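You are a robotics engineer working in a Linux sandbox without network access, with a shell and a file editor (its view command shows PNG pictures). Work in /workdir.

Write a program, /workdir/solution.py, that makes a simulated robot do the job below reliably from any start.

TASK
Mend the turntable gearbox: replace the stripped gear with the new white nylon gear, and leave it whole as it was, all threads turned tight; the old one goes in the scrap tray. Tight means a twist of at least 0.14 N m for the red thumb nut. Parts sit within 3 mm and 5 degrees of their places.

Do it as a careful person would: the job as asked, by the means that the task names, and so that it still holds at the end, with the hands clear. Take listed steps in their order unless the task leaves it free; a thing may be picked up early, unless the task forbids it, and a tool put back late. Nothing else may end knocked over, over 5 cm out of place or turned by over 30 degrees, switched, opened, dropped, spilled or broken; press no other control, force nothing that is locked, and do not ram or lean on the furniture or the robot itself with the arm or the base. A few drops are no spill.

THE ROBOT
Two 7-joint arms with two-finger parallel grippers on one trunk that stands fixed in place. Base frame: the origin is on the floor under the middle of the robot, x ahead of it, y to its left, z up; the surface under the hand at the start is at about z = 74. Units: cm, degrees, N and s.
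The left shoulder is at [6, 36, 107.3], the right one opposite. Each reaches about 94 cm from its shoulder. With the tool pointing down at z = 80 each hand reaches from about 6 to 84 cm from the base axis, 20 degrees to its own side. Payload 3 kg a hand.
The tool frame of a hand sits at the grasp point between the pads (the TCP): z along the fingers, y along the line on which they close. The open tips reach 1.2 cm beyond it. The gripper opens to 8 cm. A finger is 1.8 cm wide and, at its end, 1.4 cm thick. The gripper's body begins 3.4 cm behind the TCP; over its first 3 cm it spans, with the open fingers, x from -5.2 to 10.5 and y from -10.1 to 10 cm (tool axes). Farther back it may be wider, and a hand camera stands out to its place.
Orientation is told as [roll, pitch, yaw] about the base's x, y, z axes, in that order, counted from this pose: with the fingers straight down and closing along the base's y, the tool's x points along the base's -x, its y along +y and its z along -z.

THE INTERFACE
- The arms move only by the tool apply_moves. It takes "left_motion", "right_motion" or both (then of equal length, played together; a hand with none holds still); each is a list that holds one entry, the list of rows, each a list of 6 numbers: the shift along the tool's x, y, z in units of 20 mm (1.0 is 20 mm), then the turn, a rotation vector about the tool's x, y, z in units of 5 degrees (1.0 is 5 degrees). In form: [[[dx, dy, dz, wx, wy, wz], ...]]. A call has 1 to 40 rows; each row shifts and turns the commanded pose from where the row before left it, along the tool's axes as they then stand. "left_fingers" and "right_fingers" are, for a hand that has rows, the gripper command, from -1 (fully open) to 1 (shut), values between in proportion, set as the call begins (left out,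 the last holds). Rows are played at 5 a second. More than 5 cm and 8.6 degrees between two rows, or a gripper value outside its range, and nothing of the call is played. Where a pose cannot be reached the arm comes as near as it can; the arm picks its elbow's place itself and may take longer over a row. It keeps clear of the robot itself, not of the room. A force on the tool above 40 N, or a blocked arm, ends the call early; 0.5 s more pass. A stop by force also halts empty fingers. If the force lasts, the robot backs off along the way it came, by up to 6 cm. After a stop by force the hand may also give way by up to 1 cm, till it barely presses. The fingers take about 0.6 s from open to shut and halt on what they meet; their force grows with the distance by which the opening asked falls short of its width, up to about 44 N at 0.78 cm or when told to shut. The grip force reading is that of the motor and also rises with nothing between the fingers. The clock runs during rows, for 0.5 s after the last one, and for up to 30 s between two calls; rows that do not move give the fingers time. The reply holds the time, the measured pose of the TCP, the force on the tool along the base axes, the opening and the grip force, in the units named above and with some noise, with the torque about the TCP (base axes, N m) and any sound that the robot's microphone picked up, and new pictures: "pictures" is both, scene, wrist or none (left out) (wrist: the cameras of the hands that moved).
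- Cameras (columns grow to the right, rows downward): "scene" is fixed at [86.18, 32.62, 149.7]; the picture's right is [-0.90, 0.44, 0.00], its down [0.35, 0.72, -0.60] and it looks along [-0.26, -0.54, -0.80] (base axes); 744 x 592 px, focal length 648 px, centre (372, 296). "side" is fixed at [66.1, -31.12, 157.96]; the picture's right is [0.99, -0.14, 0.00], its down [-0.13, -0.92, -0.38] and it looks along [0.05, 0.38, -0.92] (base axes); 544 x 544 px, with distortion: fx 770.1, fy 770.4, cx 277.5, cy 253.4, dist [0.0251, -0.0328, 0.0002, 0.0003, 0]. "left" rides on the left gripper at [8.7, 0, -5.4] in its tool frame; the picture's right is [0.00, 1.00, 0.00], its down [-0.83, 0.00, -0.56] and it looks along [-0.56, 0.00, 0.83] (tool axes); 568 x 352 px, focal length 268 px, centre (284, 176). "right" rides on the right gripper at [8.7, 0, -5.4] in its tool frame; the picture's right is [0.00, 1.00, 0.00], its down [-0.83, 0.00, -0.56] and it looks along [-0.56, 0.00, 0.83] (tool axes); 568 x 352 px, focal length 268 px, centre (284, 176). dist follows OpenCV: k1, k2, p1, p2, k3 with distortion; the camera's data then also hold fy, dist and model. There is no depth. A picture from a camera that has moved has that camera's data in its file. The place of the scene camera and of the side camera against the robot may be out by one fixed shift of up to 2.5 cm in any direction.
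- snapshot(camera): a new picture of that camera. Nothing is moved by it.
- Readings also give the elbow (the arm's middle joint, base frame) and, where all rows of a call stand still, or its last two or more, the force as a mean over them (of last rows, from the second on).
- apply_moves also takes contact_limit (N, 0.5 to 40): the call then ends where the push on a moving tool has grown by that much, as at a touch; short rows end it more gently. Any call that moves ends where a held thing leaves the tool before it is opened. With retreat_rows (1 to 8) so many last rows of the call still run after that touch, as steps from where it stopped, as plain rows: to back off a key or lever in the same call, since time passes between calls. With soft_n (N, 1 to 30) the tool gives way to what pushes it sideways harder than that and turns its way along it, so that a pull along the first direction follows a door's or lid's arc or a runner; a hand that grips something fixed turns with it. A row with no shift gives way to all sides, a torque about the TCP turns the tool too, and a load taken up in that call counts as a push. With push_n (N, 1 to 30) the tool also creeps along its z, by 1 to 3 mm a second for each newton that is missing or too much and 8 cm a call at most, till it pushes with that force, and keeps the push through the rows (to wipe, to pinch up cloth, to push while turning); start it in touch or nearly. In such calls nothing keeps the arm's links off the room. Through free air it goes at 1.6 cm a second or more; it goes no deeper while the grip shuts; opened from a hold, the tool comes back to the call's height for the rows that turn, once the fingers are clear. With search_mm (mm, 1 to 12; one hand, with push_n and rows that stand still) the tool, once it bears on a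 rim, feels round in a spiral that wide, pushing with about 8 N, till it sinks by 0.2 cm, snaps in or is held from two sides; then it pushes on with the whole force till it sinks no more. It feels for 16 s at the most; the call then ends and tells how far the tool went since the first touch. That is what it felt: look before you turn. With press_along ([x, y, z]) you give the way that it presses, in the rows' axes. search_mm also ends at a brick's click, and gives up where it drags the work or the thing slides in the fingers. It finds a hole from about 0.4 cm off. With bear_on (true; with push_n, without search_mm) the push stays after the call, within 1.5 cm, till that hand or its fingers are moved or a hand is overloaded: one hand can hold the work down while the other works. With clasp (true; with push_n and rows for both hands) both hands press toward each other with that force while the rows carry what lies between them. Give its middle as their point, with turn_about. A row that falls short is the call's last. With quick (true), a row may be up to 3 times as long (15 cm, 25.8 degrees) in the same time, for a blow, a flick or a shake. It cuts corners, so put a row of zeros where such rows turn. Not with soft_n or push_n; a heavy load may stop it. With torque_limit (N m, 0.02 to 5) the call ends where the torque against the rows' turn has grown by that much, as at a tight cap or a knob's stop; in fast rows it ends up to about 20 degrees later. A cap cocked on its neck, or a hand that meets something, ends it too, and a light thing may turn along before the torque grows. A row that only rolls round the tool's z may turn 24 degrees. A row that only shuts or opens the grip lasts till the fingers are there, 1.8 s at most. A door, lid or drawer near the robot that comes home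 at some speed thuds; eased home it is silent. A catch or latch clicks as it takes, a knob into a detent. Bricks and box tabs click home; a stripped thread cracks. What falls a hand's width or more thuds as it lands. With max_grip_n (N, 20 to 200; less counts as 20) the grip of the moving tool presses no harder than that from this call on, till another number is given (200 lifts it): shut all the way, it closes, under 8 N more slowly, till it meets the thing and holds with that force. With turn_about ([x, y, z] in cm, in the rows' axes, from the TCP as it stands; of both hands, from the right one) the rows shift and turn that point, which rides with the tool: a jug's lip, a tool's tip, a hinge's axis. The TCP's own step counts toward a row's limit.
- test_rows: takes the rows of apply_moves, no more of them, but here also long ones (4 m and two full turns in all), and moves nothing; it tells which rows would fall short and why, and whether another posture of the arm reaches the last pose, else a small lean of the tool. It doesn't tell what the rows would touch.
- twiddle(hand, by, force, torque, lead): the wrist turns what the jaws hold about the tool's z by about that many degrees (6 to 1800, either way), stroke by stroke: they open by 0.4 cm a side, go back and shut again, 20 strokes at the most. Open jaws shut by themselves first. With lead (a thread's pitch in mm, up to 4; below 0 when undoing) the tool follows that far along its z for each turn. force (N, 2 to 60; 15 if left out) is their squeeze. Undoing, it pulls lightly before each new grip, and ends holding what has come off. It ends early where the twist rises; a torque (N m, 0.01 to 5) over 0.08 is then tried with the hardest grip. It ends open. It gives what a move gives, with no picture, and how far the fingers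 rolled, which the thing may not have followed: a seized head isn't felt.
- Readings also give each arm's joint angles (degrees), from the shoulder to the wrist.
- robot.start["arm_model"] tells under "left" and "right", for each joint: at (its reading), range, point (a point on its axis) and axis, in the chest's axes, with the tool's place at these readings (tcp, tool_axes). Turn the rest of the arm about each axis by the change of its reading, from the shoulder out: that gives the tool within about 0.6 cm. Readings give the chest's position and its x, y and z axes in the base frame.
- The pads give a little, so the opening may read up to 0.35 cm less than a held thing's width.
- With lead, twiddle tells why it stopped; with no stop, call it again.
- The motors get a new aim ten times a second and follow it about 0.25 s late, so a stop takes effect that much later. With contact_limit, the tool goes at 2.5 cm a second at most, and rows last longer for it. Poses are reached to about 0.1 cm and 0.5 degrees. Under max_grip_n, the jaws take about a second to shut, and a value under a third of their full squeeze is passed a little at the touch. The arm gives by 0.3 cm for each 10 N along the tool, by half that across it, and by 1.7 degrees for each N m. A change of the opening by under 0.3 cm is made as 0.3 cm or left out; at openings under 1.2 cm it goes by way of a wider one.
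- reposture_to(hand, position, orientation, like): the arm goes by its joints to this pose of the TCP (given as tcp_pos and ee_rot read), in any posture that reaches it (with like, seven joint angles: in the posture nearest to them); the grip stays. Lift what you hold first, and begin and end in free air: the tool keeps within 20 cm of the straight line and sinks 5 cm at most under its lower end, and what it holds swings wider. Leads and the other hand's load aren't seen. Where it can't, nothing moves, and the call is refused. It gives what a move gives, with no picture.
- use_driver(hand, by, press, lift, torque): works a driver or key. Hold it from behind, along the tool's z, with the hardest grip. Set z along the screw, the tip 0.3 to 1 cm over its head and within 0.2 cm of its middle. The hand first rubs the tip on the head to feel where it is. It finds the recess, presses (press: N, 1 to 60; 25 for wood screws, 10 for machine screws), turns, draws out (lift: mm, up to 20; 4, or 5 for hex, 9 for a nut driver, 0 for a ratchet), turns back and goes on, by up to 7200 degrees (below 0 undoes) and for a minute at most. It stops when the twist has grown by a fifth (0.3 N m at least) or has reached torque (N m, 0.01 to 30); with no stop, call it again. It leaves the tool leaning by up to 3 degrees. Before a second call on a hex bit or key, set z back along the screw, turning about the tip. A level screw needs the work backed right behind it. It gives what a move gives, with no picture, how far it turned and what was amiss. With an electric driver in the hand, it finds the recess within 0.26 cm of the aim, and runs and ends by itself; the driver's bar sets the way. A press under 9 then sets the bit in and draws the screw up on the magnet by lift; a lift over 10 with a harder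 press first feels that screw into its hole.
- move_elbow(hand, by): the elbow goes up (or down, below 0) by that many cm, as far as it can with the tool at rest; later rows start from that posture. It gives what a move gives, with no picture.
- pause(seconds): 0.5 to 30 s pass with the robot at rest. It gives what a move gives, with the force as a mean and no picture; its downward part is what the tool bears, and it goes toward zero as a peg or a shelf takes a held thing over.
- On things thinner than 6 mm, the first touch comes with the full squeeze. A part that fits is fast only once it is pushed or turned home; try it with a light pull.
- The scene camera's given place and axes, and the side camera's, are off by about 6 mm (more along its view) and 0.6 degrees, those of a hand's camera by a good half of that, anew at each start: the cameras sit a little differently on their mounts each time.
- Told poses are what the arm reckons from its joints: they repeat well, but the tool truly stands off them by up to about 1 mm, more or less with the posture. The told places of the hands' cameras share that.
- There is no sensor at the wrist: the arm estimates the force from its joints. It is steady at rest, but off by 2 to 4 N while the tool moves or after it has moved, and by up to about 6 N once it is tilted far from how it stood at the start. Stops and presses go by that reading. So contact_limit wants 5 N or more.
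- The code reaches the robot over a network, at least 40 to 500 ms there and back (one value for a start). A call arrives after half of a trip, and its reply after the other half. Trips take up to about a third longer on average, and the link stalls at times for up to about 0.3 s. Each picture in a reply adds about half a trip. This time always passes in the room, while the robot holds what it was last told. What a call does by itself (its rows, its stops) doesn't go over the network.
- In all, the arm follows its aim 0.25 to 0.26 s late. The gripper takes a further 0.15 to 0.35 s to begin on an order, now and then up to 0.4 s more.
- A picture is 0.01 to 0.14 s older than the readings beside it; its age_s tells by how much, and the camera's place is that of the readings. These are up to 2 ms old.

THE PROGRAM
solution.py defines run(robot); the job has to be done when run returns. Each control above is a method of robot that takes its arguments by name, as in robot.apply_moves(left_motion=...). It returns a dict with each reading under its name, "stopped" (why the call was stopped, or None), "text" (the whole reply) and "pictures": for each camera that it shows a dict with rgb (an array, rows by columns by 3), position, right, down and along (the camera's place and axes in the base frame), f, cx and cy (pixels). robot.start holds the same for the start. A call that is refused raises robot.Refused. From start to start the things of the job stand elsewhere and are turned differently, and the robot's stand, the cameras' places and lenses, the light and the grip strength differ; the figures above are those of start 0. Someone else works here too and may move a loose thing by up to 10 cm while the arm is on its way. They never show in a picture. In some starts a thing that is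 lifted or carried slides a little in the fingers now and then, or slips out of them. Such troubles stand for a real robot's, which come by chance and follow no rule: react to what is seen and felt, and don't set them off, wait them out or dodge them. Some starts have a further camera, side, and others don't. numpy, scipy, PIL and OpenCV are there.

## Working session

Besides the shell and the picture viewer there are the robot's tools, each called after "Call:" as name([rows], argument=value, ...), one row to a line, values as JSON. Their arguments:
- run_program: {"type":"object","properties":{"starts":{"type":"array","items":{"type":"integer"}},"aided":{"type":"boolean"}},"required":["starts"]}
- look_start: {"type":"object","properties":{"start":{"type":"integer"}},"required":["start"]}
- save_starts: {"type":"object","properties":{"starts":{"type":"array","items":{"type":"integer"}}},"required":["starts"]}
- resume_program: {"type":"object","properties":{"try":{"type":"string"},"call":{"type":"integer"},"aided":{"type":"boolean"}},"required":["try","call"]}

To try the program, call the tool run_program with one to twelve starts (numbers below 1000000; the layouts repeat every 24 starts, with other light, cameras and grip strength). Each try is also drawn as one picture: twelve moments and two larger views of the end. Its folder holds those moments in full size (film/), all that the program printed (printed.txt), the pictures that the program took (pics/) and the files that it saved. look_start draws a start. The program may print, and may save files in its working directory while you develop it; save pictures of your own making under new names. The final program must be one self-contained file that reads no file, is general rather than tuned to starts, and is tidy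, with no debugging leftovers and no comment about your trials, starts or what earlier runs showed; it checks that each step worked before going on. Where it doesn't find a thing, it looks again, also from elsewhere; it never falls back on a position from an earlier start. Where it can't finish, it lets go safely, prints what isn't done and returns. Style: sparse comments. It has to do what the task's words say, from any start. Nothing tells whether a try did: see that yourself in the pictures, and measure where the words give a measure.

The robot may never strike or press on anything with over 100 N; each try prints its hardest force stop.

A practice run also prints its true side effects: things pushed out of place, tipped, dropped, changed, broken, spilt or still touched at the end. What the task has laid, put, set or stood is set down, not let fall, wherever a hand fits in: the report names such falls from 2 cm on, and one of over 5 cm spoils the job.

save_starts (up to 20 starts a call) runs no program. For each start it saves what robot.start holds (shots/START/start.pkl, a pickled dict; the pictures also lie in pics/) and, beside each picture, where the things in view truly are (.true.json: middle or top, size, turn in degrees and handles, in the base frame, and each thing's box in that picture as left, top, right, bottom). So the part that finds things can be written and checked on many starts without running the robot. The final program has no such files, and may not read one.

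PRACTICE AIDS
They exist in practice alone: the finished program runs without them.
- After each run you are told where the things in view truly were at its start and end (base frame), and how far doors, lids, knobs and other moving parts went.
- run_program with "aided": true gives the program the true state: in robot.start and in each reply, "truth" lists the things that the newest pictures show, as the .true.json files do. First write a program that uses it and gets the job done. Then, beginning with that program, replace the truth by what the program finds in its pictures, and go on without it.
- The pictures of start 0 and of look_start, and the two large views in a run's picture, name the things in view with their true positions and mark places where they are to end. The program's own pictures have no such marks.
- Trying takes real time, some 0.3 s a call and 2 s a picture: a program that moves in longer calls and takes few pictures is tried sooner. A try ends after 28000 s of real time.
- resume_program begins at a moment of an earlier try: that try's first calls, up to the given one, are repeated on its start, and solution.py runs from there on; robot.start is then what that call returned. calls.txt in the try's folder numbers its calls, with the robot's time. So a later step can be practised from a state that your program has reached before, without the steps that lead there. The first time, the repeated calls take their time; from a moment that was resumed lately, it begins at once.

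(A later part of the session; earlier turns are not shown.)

View /workdir/v/scene0.png

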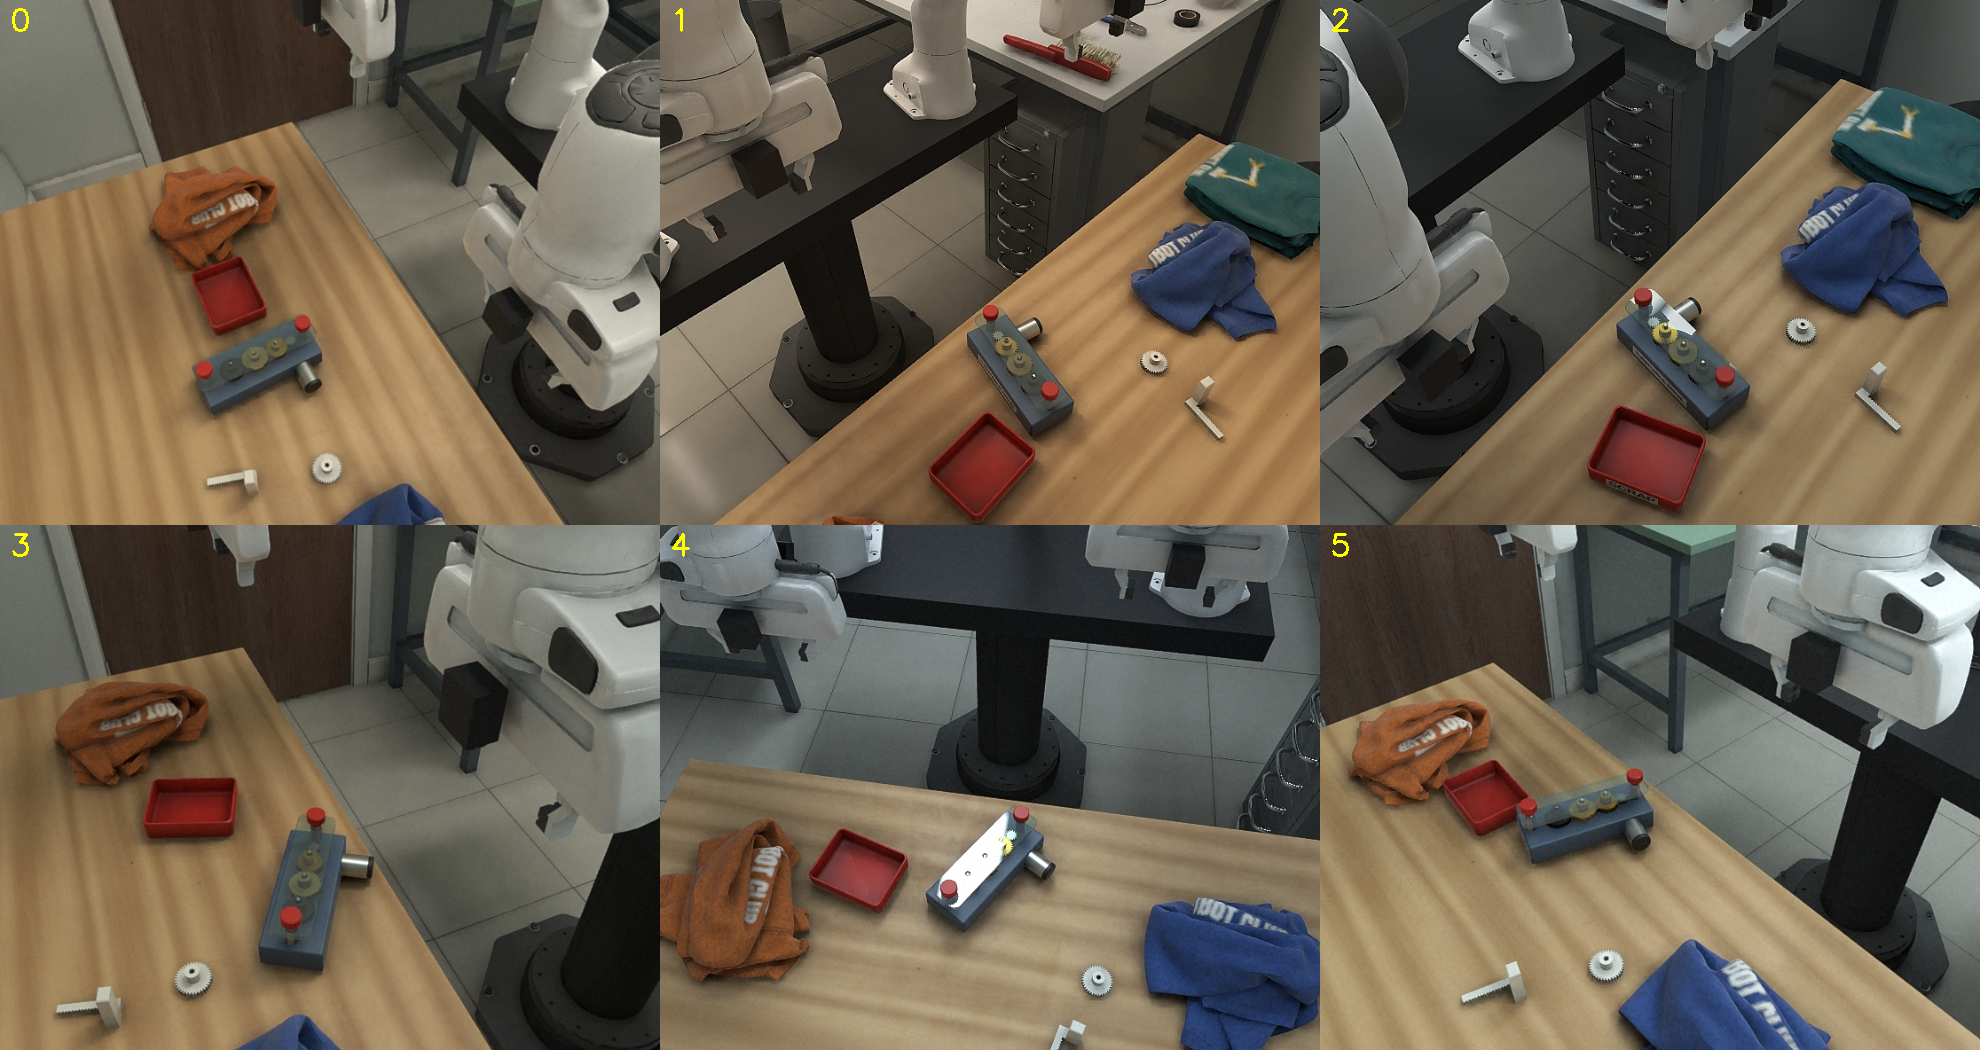

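View /workdir/v/scene1.png

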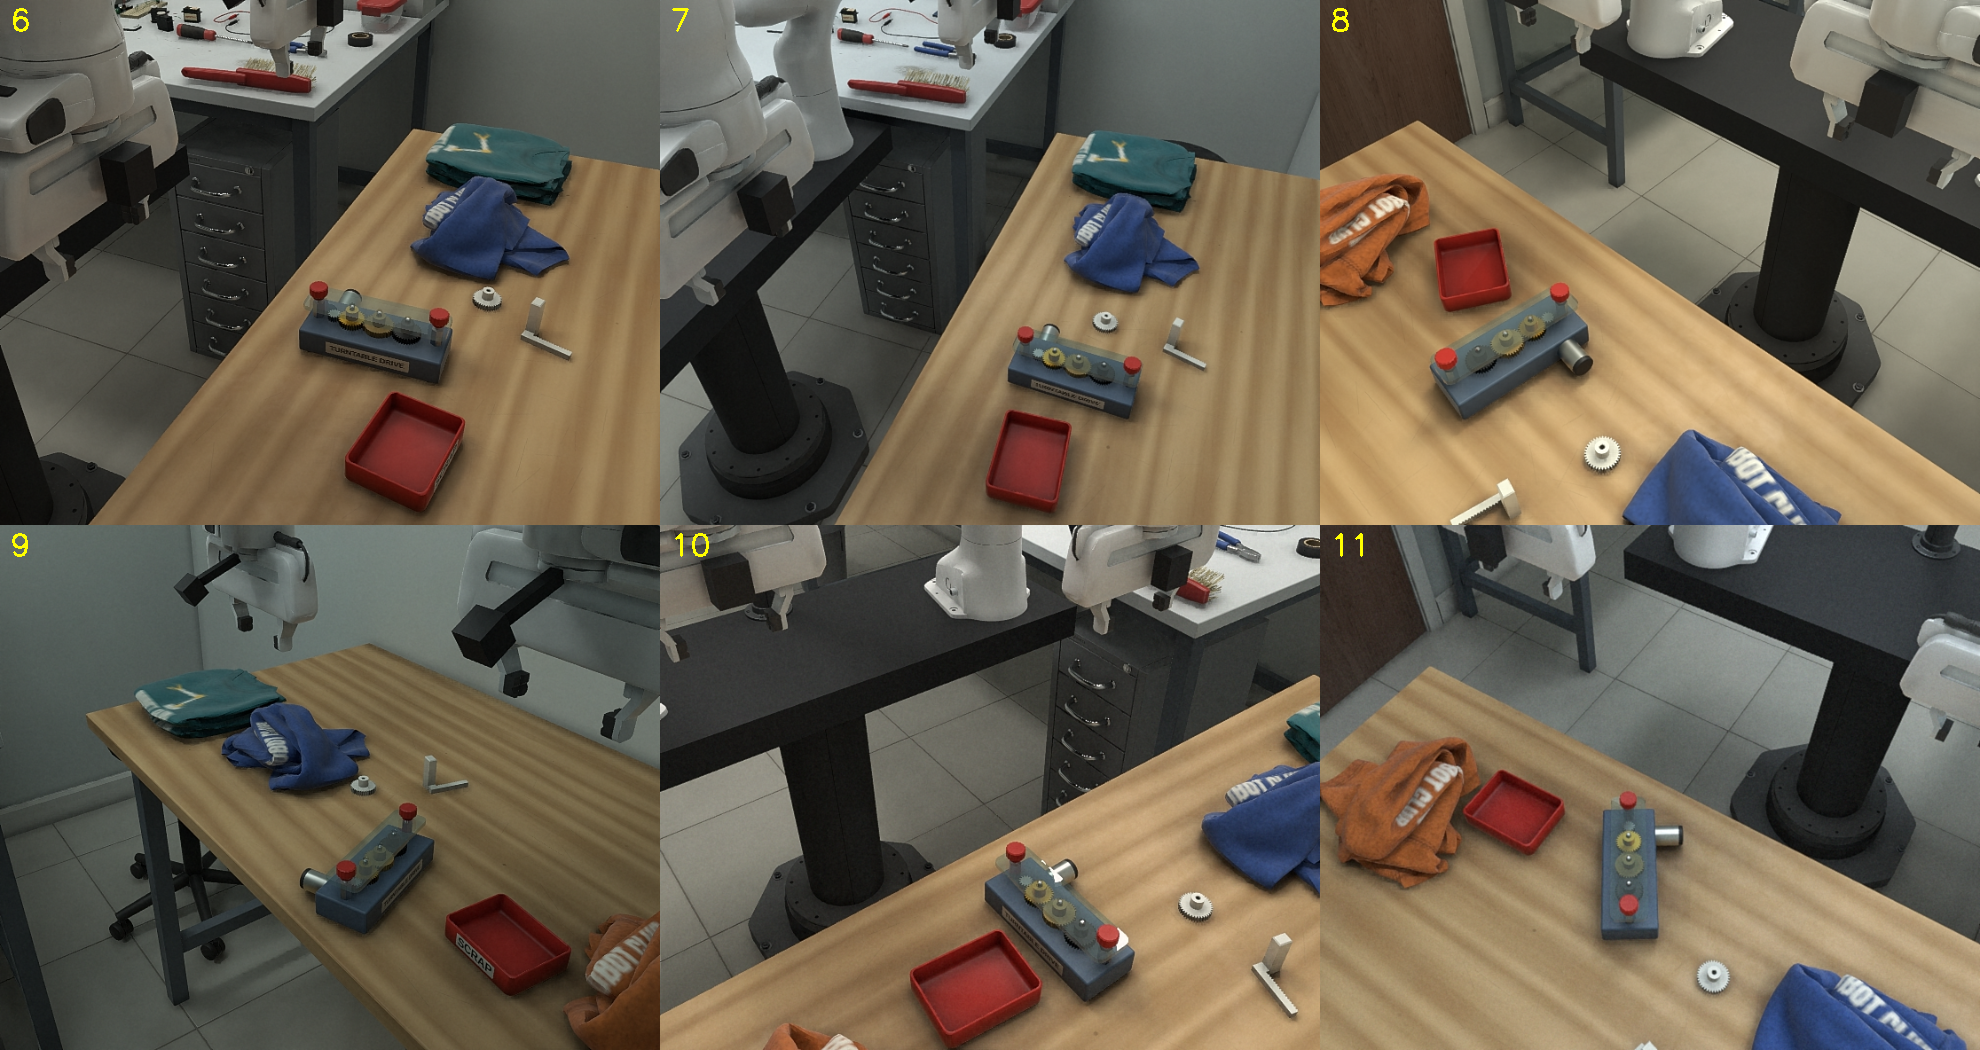

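```bash
mkdir -p /workdir/dev; cd /workdir; cat > dev/base.py <<'E'
import numpy as np, cv2, pickle, time
from scipy.spatial.transform import Rotation as Rot

DOWN = np.diag([-1.0, 1.0, -1.0])

def rz(a): return Rot.from_euler('z', a, degrees=True).as_matrix()
def ry(a): return Rot.from_euler('y', a, degrees=True).as_matrix()
def rx(a): return Rot.from_euler('x', a, degrees=True).as_matrix()
def ori(yaw=0, pitch=0, roll=0): return rz(yaw) @ ry(pitch) @ rx(roll) @ DOWN

class Hand:
    def __init__(s, robot, name):
        s.r, s.n = robot, name
        s.take(robot.start)
    def take(s, rep):
        s.rep = rep
        s.p = np.array(rep[s.n + '_tcp_pos'], float)
        e = rep[s.n + '_ee_rot']
        s.R = ori(e[2], e[1], e[0])
        s.w = rep[s.n + '_grip_width']
        s.F = np.array(rep[s.n + '_force'], float)
        s.T = np.array(rep[s.n + '_torque'], float)
        s.q = np.array(rep[s.n + '_joint angles'], float)
        return rep
    def show(s, tag=''):
        r = s.rep
        print(tag, s.n, 't', r['time_s'], 'p', s.p, 'rot', r[s.n + '_ee_rot'], 'F', s.F, 'T', s.T, 'w', s.w, 'gf', r[s.n + '_grasp_force'], 'q', s.q, 'stop', r['stopped'], flush=True)
    def rows(s, p, R, step=2.5, turn=7.0, n=None):
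        rv = Rot.from_matrix(s.R.T @ R).as_rotvec(degrees=True)
        d = np.asarray(p, float) - s.p
        n = n or int(max(1, np.ceil(np.linalg.norm(d) / step), np.ceil(np.linalg.norm(rv) / turn)))
        out, Rc = [], s.R
        dR = Rot.from_rotvec(rv / n, degrees=True).as_matrix()
        for i in range(n):
            out.append([*(Rc.T @ d / n / 2.0), *(rv / n / 5.0)])
            Rc = Rc @ dR
        return [[float(v) for v in r] for r in out]
    def play(s, rows, fingers=None, **kw):
        for i in range(0, len(rows), 40):
            a = {s.n + '_motion': [rows[i:i + 40]]}
            if fingers is not None: a[s.n + '_fingers'] = float(fingers)
            rep = s.take(s.r.apply_moves(**a, **kw))
            if rep['stopped']: break
        return rep
    def go(s, p=None, R=None, step=2.5, turn=7.0, n=None, **kw):
        return s.play(s.rows(s.p if p is None else p, s.R if R is None else R, step, turn, n), **kw)
    def grip(s, width, n=1, **kw):
        return s.play([[0.0] * 6] * n, fingers=1 - width / 4.0, **kw)
    def snap(s, tag=None):
        rep = s.r.snapshot(camera=s.n)
        pic = rep['pictures'][s.n]
        if tag:
            pickle.dump((pic, s.p, s.R, rep.get('truth')), open(tag + '.pkl', 'wb'))
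            cv2.imwrite(tag + '.png', pic['rgb'][:, :, ::-1])
        return pic

def truth(rep, name):
    t = rep['truth']
    t = t['things'] if isinstance(t, dict) else t
    return [x for x in t if x['name'] == name and 'centre' in x]
E
cat > dev/e1.py <<'E'
def run(robot):
    print(type(robot.start['truth']), str(robot.start['truth'])[:300])
    L, Rr = Hand(robot, 'left'), Hand(robot, 'right')
    c = np.array(truth(robot.start, 'stripped gear')[0]['centre'])
    nuts = sorted([np.array(x['centre']) for x in truth(robot.start, 'red thumb nut')], key=lambda v: v[0])
    g = np.array(truth(robot.start, 'white nylon gear')[0]['centre'])
    print(Rr.go([c[0], c[1], 90], ori(0))['text']); Rr.show()
    print(robot.snapshot(camera='right').keys())
    Rr.snap('a0')
    Rr.go([c[0] + 2, c[1], 85], ori(0)); Rr.show(); Rr.snap('a1')
    Rr.go([c[0], c[1] + 1, 85], ori(75)); Rr.show(); Rr.snap('a2')
    Rr.go([c[0], c[1] + 1, 81], ori(75), fingers=-1); Rr.show(); Rr.snap('a3')
    Rr.go([c[0], c[1] + 1, 85], ori(75)); 
    Rr.go([*nuts[0][:2], 84], ori(75)); Rr.show(); Rr.snap('a4')
    Rr.go([*nuts[0][:2], 81.5], ori(75)); Rr.show(); Rr.snap('a5')
    Rr.go([*nuts[0][:2], 84], ori(75))
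    Rr.go([*nuts[0][:2], 84], ori(0)); Rr.show(); Rr.snap('a6')
    Rr.go([50, -25, 100], ori(0)); Rr.show()
    L.go([g[0], g[1], 84], ori(0)); L.show(); L.snap('b0')
    L.go([g[0], g[1], 78], ori(0)); L.show(); L.snap('b1')
    L.go([g[0], g[1], 84], ori(0)); 
    L.go([g[0] - 5, g[1], 90], ori(0)); 
    for w in (8, 6, 4, 3, 2, 1, 0):
        L.grip(w); L.show(); L.snap('f%d' % w)
E
cat dev/base.py dev/e1.py > solution.py
```

```text
(no output)
```

Call:
run_program(starts=[1], aided=true)

```text
start 1: the program ran to its end; ended at 37 s after 38 calls; force stops 0; side effects: none; picture: runs/003_start1/film.png
truly, at the start (base frame, cm): gearbox case middle [66.6, -4.0, 77.4], turned -15.0 degrees; brass gear middle [63.2, -5.0, 78.4], turned -15.0 degrees; white nylon gear middle [78.6, 9.5, 75.0], turned 0.0 degrees; black gear middle [69.7, -6.7, 78.4], turned -15.0 degrees; gearbox cover middle [66.1, -5.8, 79.8], turned -15.0 degrees; red thumb nut middle [59.2, -3.9, 80.9], turned -15.0 degrees; red thumb nut middle [73.1, -7.6, 80.9], turned -15.0 degrees; stripped gear middle [66.4, -5.8, 78.4], turned -15.0 degrees; scrap tray top [71.9, -18.5, 74.4], turned -88.0 degrees; blue t-shirt middle [74.5, 28.4, 76.6], its own corners (two of the hem, then the upper outer ends) [[65.7, 33.1, 74.2], [77.3, 21.3, 74.2], [79.2, 23.5, 75.6], [72.3, 35.8, 74.1]], the middle of its top edge [85.2, 22.0, 74.8], 20% lying open; scrap tray middle [71.9, -18.5, 75.4], turned -88.0 degrees; orange t-shirt middle [76.5, -36.5, 76.6], its own corners (two of the hem, then the upper outer ends) [[77.9, -26.6, 74.2], [70.8, -41.6, 74.2], [73.5, -42.6, 75.6], [82.7, -31.9, 74.1]], the middle of its top edge [74.1, -48.8, 74.8], 20% lying open
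truly, at the end (base frame, cm): gearbox case middle [66.6, -4.0, 77.4], turned -15.0 degrees; brass gear middle [63.2, -5.0, 78.4], turned -15.0 degrees; white nylon gear middle [78.6, 9.5, 75.0], turned 0.0 degrees; black gear middle [69.7, -6.7, 78.4], turned -15.0 degrees; gearbox cover middle [66.1, -5.8, 79.8], turned -15.0 degrees; red thumb nut middle [59.2, -3.9, 80.9], turned -15.0 degrees; red thumb nut middle [73.1, -7.6, 80.9], turned -15.0 degrees; stripped gear middle [66.4, -5.8, 78.4], turned -15.0 degrees; scrap tray top [71.9, -18.5, 74.4], turned -88.0 degrees; rack jaw middle [88.5, 7.5, 76.5], turned 165.0 degrees; blue t-shirt middle [74.5, 28.4, 76.6], its own corners (two of the hem, then the upper outer ends) [[65.7, 33.1, 74.2], [77.3, 21.3, 74.2], [79.2, 23.5, 75.6], [72.3, 35.8, 74.1]], the middle of its top edge [85.2, 22.0, 74.8], 20% lying open; scrap tray middle [71.9, -18.5, 75.4], turned -88.0 degrees; orange t-shirt middle [76.5, -36.5, 76.6], its own corners (two of the hem, then the upper outer ends) [[77.9, -26.6, 74.2], [70.8, -41.6, 74.2], [73.5, -42.6, 75.6], [82.7, -31.9, 74.1]], the middle of its top edge [74.1, -48.8, 74.8], 20% lying open
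.02 0.02] w 8.0 gf 0.1 q [17.3 41.1 10.1 92.3 -8.9 47.1 30.9] stop None
 right t 7.7 p [66.36 -4.9  84.95] rot [-0.2, -0.1, 75.3] F [ 0.1  1.1 -0.7] T [-0.04 -0.02 -0.02] w 8.0 gf 0.1 q [  6.8  41.2  23.6  96.1 -21.2  46.9 -35.5] stop None
 right t 8.8 p [66.46 -4.82 81.26] rot [0.0, 0.1, 74.5] F [-0.9 -2.8  6.6] T [0.28 0.06 0.05] w 8.0 gf 0.1 q [  8.2  45.3  21.9  94.7 -22.4  44.5 -34.1] stop None
 right t 11.2 p [59.19 -3.99 84.02] rot [-0.2, -0.2, 75.0] F [ 0.5 -0.5 -1.6] T [0.1  0.12 0.14] w 8.0 gf 0.0 q [  7.5  33.8  24.4 111.  -21.2  39.3 -30.2] stop None
 right t 12.4 p [59.17 -3.86 81.5 ] rot [0.0, -0.2, 75.1] F [ 0.6 -0.9 -0.1] T [0.15 0.04 0.1 ] w 8.0 gf 0.0 q [  8.6  36.8  23.1 110.2 -22.6  37.3 -29.4] stop None
 right t 16.3 p [59.16 -3.91 84.1 ] rot [0.2, 0.0, 0.0] F [-1.4 -1.  -1.7] T [ 0.15 -0.13 -0.02] w 8.0 gf 0.1 q [ 21.2  31.4  10.2 111.4  -8.5  37.9  36.6] stop None
 right t 19.5 p [ 49.98 -25.07  99.94] rot [0.3, 0.0, 0.2] F [ 0.   0.1 -0.6] T [ 0.08  0.03 -0.11] w 8.0 gf 0.1 q [  7.6 -10.7   6.3 142.1   1.9  48.5  12.3] stop None
 left t 23.4 p [78.63  9.48 83.99] rot [0.0, 0.1, 0.0] F [-1.4  0.  -0.4] T [-0.19  0.04  0.06] w 8.0 gf 0.0 q [16.6 58.5  5.7 61.8 -5.6 60.1 22.4] stop None
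 left t 24.8 p [78.62  9.48 78.09] rot [0.0, 0.0, 0.0] F [0.4 0.3 1.7] T [-0.18  0.21 -0.04] w 8.0 gf 0.1 q [16.9 64.6  5.3 59.5 -5.8 56.  22.4] stop None
 left t 28.5 p [73.57  9.49 90.06] rot [0.0, -0.2, 0.1] F [ 0.  -0.5  1.4] T [-0.17  0.19  0.11] w 8.0 gf 0.1 q [16.6 42.1  6.2 82.  -5.1 56.  24.2] stop None
 left t 29.9 p [73.57  9.49 90.05] rot [0.0, -0.2, 0.1] F [ 0.1 -0.5  1.3] T [-0.19  0.19  0.11] w 6.01 gf 0.0 q [16.6 42.1  6.2 82.  -5.1 56.  24.2] stop None
 left t 31.2 p [73.57  9.49 90.05] rot [0.0, -0.2, 0.1] F [ 0.  -0.5  1.4] T [-0.18  0.19  0.1 ] w 4.02 gf 0.0 q [16.6 42.1  6.2 82.  -5.1 56.  24.2] stop None
 left t 32.6 p [73.57  9.49 90.05] rot [0.0, -0.2, 0.1] F [-0.1 -0.5  1.3] T [-0.18  0.17  0.11] w 3.0 gf 0.1 q [16.6 42.1  6.2 82.  -5.1 56.  24.2] stop None
 left t 34.0 p [73.57  9.49 90.05] rot [0.0, -0.2, 0.1] F [ 0.  -0.5  1.3] T [-0.18  0.19  0.11] w 1.99 gf 0.1 q [16.6 42.1  6.2 82.  -5.1 56.  24.2] stop None
 left t 35.3 p [73.57  9.49 90.05] rot [0.0, -0.2, 0.1] F [ 0.  -0.5  1.4] T [-0.19  0.17  0.1 ] w 1.01 gf 0.0 q [16.6 42.1  6.2 82.  -5.1 56.  24.2] stop None
 left t 36.7 p [73.57  9.49 90.05] rot [0.0, -0.2, 0.1] F [-0.1 -0.5  1.3] T [-0.18  0.17  0.1 ] w 0.0 gf 31.3 q [16.6 42.1  6.2 82.  -5.1 56.  24.2] stop None
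```

```bash
cd /workdir; ls -R runs/003_start1 | head -80; head -c 3000 runs/003_start1/printed.txt; cat runs/003_start1/calls.txt | cut -c1-200 | head -20
```

```text
runs/003_start1:
a0.pkl
a0.png
a1.pkl
a1.png
a2.pkl
a2.png
a3.pkl
a3.png
a4.pkl
a4.png
a5.pkl
a5.png
a6.pkl
a6.png
b0.pkl
b0.png
b1.pkl
b1.png
calls.txt
f0.pkl
f0.png
f1.pkl
f1.png
f2.pkl
f2.png
f3.pkl
f3.png
f4.pkl
f4.png
f6.pkl
f6.png
f8.pkl
f8.png
film
film.png
pics
printed.txt
solution.py

runs/003_start1/film:
00_0s.png
01_8s.png
02_8s.png
03_14s.png
04_19s.png
05_19s.png
06_25s.png
07_25s.png
08_30s.png
09_35s.png
10_35s.png
11_37s.png

runs/003_start1/pics:
000_left.json
000_left.png
000_right.json
000_right.png
000_scene.json
000_scene.png
000_side.json
000_side.png
002_right.json
002_right.png
003_right.json
003_right.png
005_right.json
005_right.png
008_right.json
008_right.png
010_right.json
010_right.png
013_right.json
013_right.png
015_right.json
015_right.png
019_right.json
019_right.png
023_left.json
<class 'list'> [{'name': 'gearbox case', 'centre': [66.6, -4.0, 77.4], 'size': [17.0, 10.4, 6.8], 'yaw': -15.0, 'tilt': 0, 'foot_top_z': [74.0, 80.8]}, {'name': 'brass gear', 'centre': [63.2, -5.0, 78.4], 'size': [2.9, 2.9, 2.0], 'yaw': -15.0, 'tilt': 0, 'foot_top_z': [77.4, 79.4]}, {'name': 'white nylon gear', 'c
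time_s: 3.2
left_tcp_pos: [53.02, 22.39, 109.61]
left_ee_rot: [0.0, 0.0, 0.0]
left_force: [0.1, 0.4, 1.2]
left_torque: [-0.11, 0.01, 0.08]
left_grip_width: 8.0
left_grasp_force: 0.2
left_joint angles: [9.6, -11.0, 6.2, 127.2, 1.3, 63.8, 15.1]
left_elbow: [7.8, 34.82, 139.9]
right_tcp_pos: [66.45, -5.84, 89.95]
right_ee_rot: [-0.2, 0.2, 0.0]
right_force: [-0.6, -0.1, -0.3]
right_torque: [0.03, -0.24, 0.1]
right_grip_width: 8.0
right_grasp_force: 0.0
right_joint angles: [16.9, 33.8, 11.1, 96.9, -8.1, 50.4, 31.4]
right_elbow: [28.82, -27.42, 129.11]
right joints allow a turn about the tool's z of: [120.0, -260.0]
chest position: [-0.0, -0.01, 107.3]
chest axes: [[1.0, 0.0, 0.0001], [0.0, 1.0, 0.0001], [-0.0001, -0.0001, 1.0]]
 right t 3.2 p [66.45 -5.84 89.95] rot [-0.2, 0.2, 0.0] F [-0.6 -0.1 -0.3] T [ 0.03 -0.24  0.1 ] w 8.0 gf 0.0 q [16.9 33.8 11.1 96.9 -8.1 50.4 31.4] stop None
dict_keys(['stopped', 'text', 'taken', 'truth', 'pictures'])
 right t 4.7 p [68.44 -5.73 85.07] rot [0.2, -0.2, 0.0] F [ 0.  -0.4  0.1] T [0.03 0.02 0.02] w 8.0 gf 0.1 q [17.3 41.1 10.1 92.3 -8.9 47.1 30.9] stop None
 right t 7.7 p [66.36 -4.9  84.95] rot [-0.2, -0.1, 75.3] F [ 0.1  1.1 -0.7] T [-0.04 -0.02 -0.02] w 8.0 gf 0.1 q [  6.8  41.2  23.6  96.1 -21.2  46.9 -35.5] stop None
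 right t 8.8 p [66.46 -4.82 81.26] rot [0.0, 0.1, 74.5] F [-0.9 -2.8  6.6] T [0.28 0.06 0.05] w 8.0 gf 0.1 q [  8.2  45.3  21.9  94.7 -22.4  44.5 -34.1] stop None
 right t 11.2 p [59.19 -3.99 84.02] rot [-0.2, -0.2, 75.0] F [ 0.5 -0.5 -1.6] T [0.1  0.12 0.14] w 8.0 gf 0.0 q [  7.5  33.8  24.4 111.  -21.2  39.3 -30.2] stop None
 right t 12.4 p [59.17 -3.86 81.5 ] rot [0.0, -0.2, 75.1] F [ 0.6 -0.9 -0.1] T [0.15 0.04 0.1 ] w 8.0 gf 0.0 q [  8.6  36.8  23.1 110.2 -22.6  37.3 -29.4] stop None
 right t 16.3 p [59.16 -3.91 84.1 ] rot [0.2, 0.0, 0.0] F [-1.4 -1.  -1.7] T [ 0.15 -0.13 -0.02] w 8.0 gf 0.1 q [ 21.2  31.4  10.2 111.4  -8.5  37.9  36.6] stop None
 right t 19.5 p [ 49.98 -25.07  99.94] rot [0.3, 0.0, 0.2] F [ 0.   0.1 -0.6] T [ 0.08  0.03 -0.11] w 8.0 gf 0.1 q [  7.6 -10.7   6.3 142.1   1.9  48.5  12.3] stop None
 left t 23.4 p [78.63  9.48 83.99] rot [0.0, 0.1, 0.0] F [-1.4  0.  -0.4] T [-0.19  0.04  0.06] w 8.0 gf 0.0 q [16.6 58.5  5.7 61.8 -5.6 60.1 22.4] stop None
 left t 24.8 p [78.62  9.48 78.09] rot [0.0, 0.0, 0.0] F [0.4 0.3 1.7] T [-0.18  0.21 -0.04] w 8.0 gf 0.1 q [16.9 64.6  5.3 59.5 -5.8 56.  22.4] stop None
 left t 28.5 p [73.57  9.49 90.06] rot [0.0, -0.2, 0.1] F [ 0.  -0.5  1.4] T [-0.17  0.19  0.11] w 8.0 gf 0.1 q [16.6 42.1  6.2 82.  -5.1 56.  24.2] stop None
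 left t 29.9 p [73.57  9.49 90.05] rot [0.0, -0.2, 0.1] F [ 0.1 -0.5  1.3] T [-0.19  0.19  0.11] w 6.01 gf1 3.2 s apply_moves
2 3.3 s snapshot
3 3.4 s snapshot
4 4.7 s apply_moves
5 4.8 s snapshot
6 7.7 s apply_moves
7 7.8 s snapshot
8 8.8 s apply_moves
9 8.9 s snapshot
10 10.0 s apply_moves
11 11.2 s apply_moves
12 11.3 s snapshot
13 12.4 s apply_moves
14 12.5 s snapshot
15 13.5 s apply_moves
16 16.3 s apply_moves
17 16.4 s snapshot
18 19.5 s apply_moves
19 23.4 s apply_moves
20 23.6 s snapshot
```

```bash
cd /workdir; cat > dev/mont.py <<'E'
import sys,cv2,numpy as np
out=sys.argv[1]; cols=int(sys.argv[2]); sc=float(sys.argv[3]); fs=sys.argv[4:]
ims=[]
for f in fs:
    im=cv2.imread(f); im=cv2.resize(im,None,fx=sc,fy=sc,interpolation=cv2.INTER_CUBIC)
    cv2.putText(im,f.split('/')[-1],(5,20),0,0.6,(0,255,255),2); ims.append(im)
h=max(i.shape[0] for i in ims); w=max(i.shape[1] for i in ims)
ims=[np.pad(i,((0,h-i.shape[0]),(0,w-i.shape[1]),(0,0))) for i in ims]
while len(ims)%cols: ims.append(np.zeros_like(ims[0]))
cv2.imwrite(out,np.vstack([np.hstack(ims[i:i+cols]) for i in range(0,len(ims),cols)]))
E
R=runs/003_start1; python3 dev/mont.py v/m.png 2 1.7 $R/a0.png $R/a1.png $R/a2.png $R/a3.png $R/a5.png $R/a6.png;  python3 dev/mont.py v/m2.png 2 1.7 $R/b0.png $R/b1.png $R/f2.png $R/f0.png
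```

```text
(no output)
```

View /workdir/v/m.png

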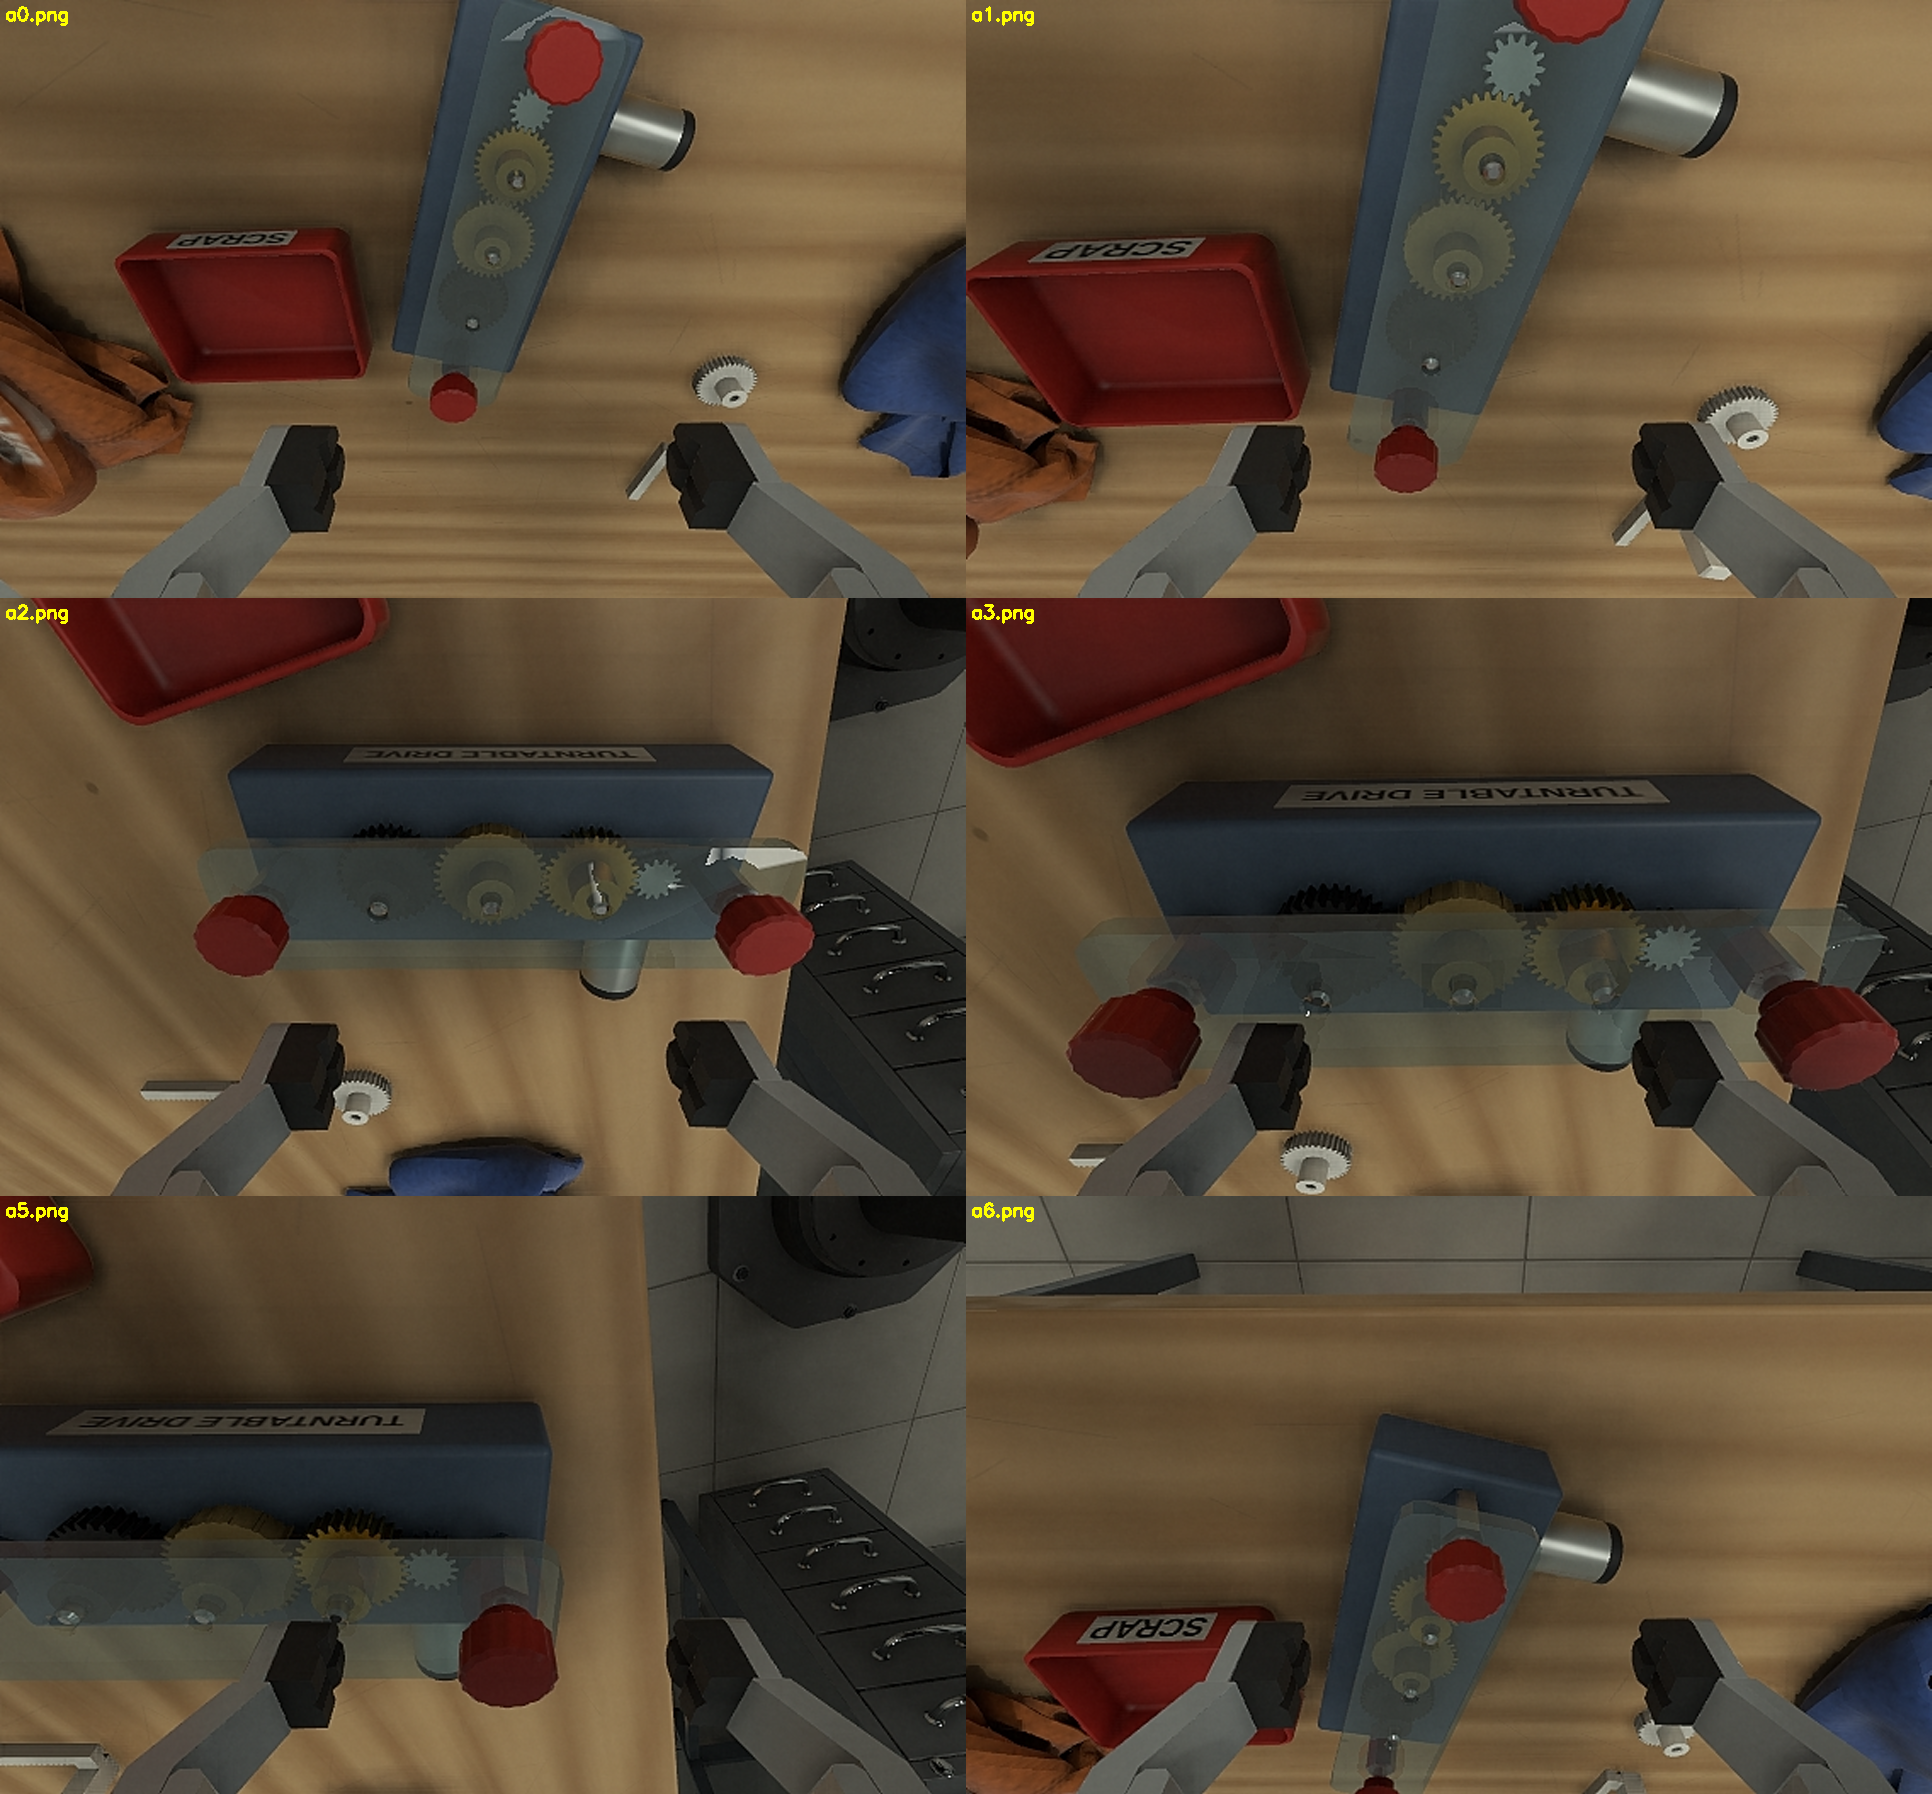

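View /workdir/v/m2.png

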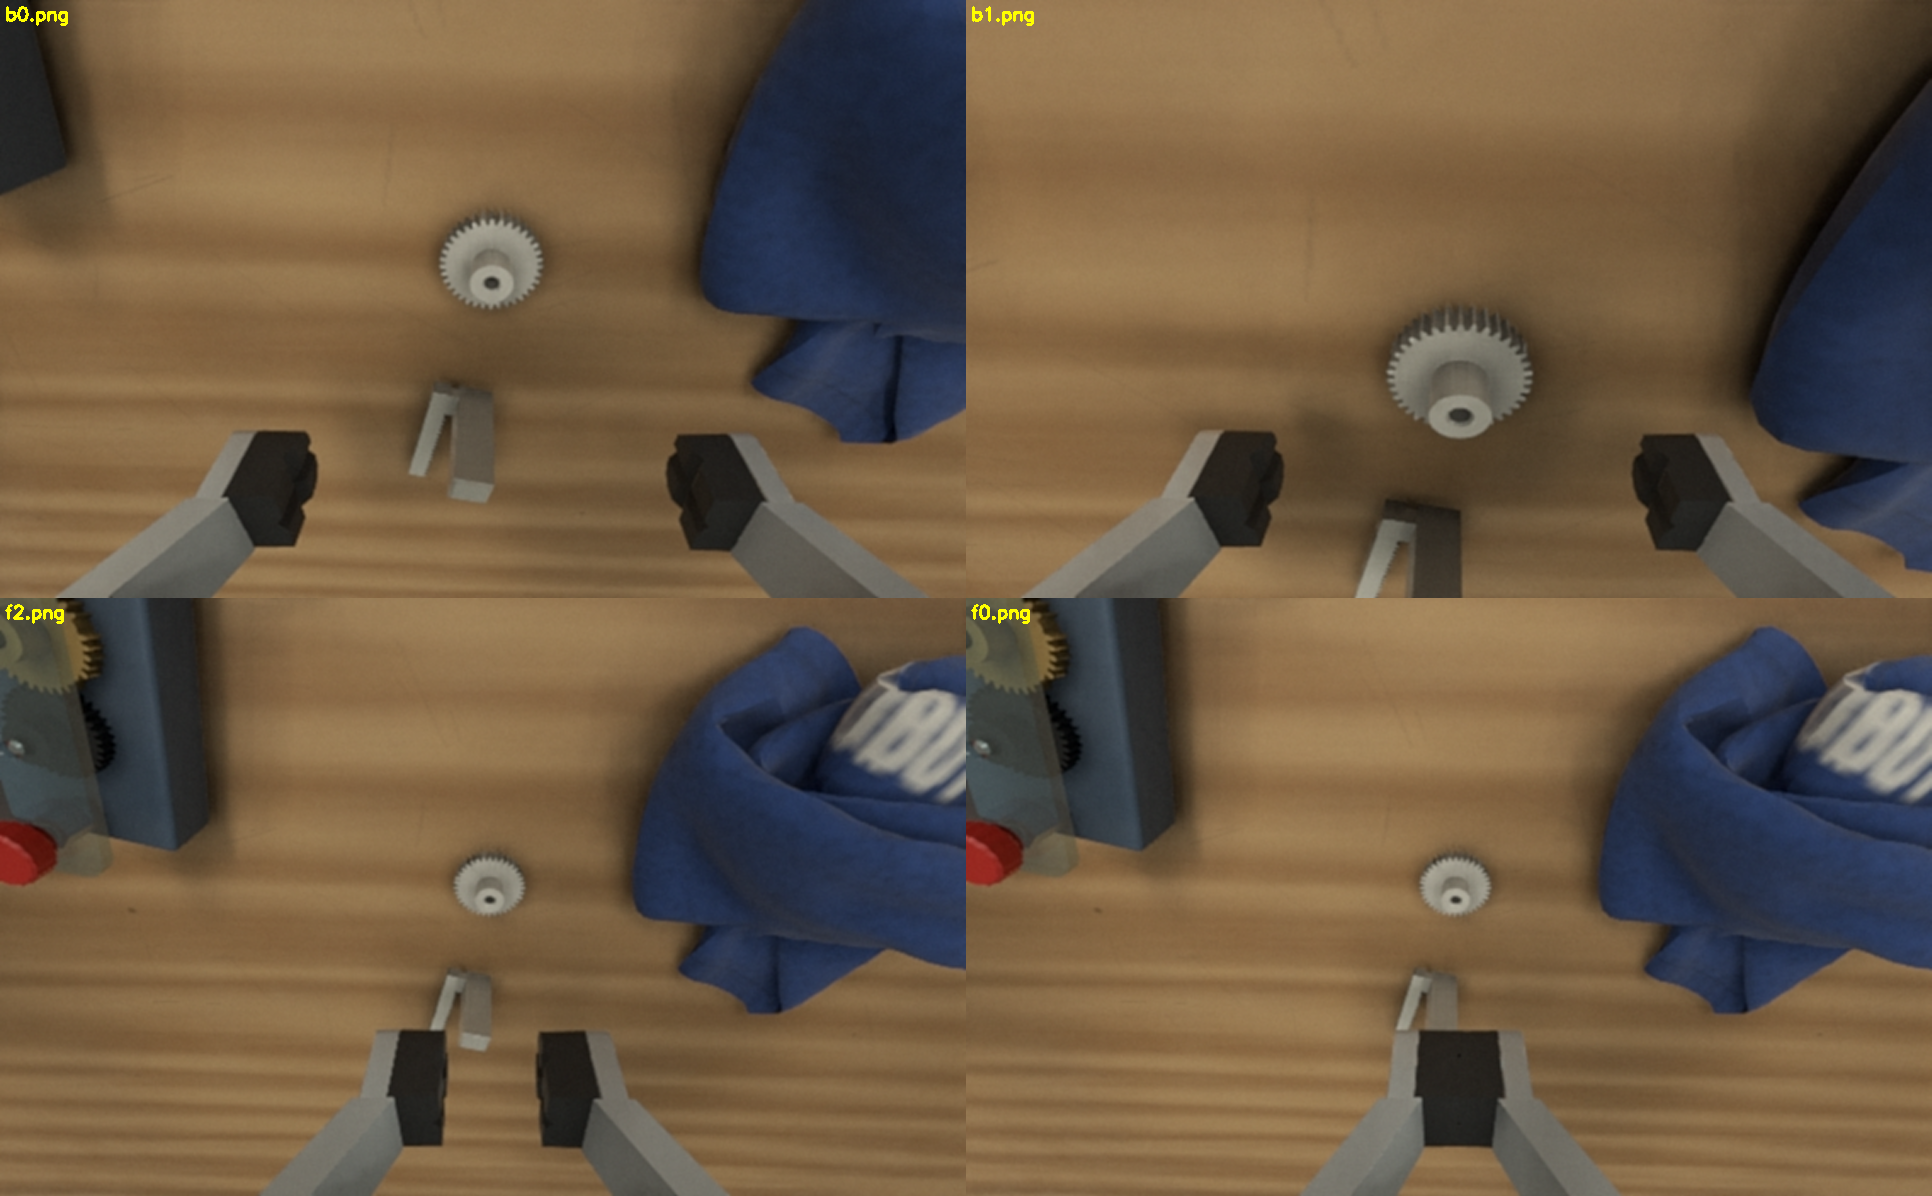

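```bash
cd /workdir; cat > dev/e2.py <<'E'
def tr(rep, *names):
    for n in names:
        print('   T', n, [(x['centre'], x['yaw'], x['tilt']) for x in truth(rep, n)])
def run(robot):
    L, H = Hand(robot, 'left'), Hand(robot, 'right')
    c = np.array(truth(robot.start, 'stripped gear')[0]['centre'])
    yaw = truth(robot.start, 'gearbox cover')[0]['yaw']
    nuts = sorted([np.array(x['centre']) for x in truth(robot.start, 'red thumb nut')], key=lambda v: v[0])
    H.go([*nuts[0][:2], 86], ori(yaw), fingers=0); H.show()
    H.go([*nuts[0][:2], 81.6], ori(yaw), step=1); H.go([*nuts[0][:2], 81.6], ori(yaw)); H.show(); H.snap('a0')
    H.grip(0, max_grip_n=20); H.show(); H.snap('a1')
    for i in range(8):
        rep = H.take(robot.twiddle(hand='right', by=-360, force=30, torque=0.5, lead=-1.0))
        print([l for l in rep['text'].split('\n') if not l.startswith(('left', 'right_', 'chest'))], [k for k in rep if not k.startswith(('left', 'right_', 'chest'))])
        H.show()
        r = robot.snapshot(camera='right'); tr(r, 'red thumb nut', 'gearbox case')
        H.snap('t%d' % i)
        if H.w < 2.3: break
    H.go(H.p + [0, 0, 3], step=0.5); H.show(); H.snap('u0')
    H.go([*nuts[0][:2], 86], ori(yaw)); H.snap('u1')
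    tr(robot.snapshot(camera='right'), 'red thumb nut', 'gearbox case')
E
cat dev/base.py dev/e2.py > solution.py
```

```text
(no output)
```

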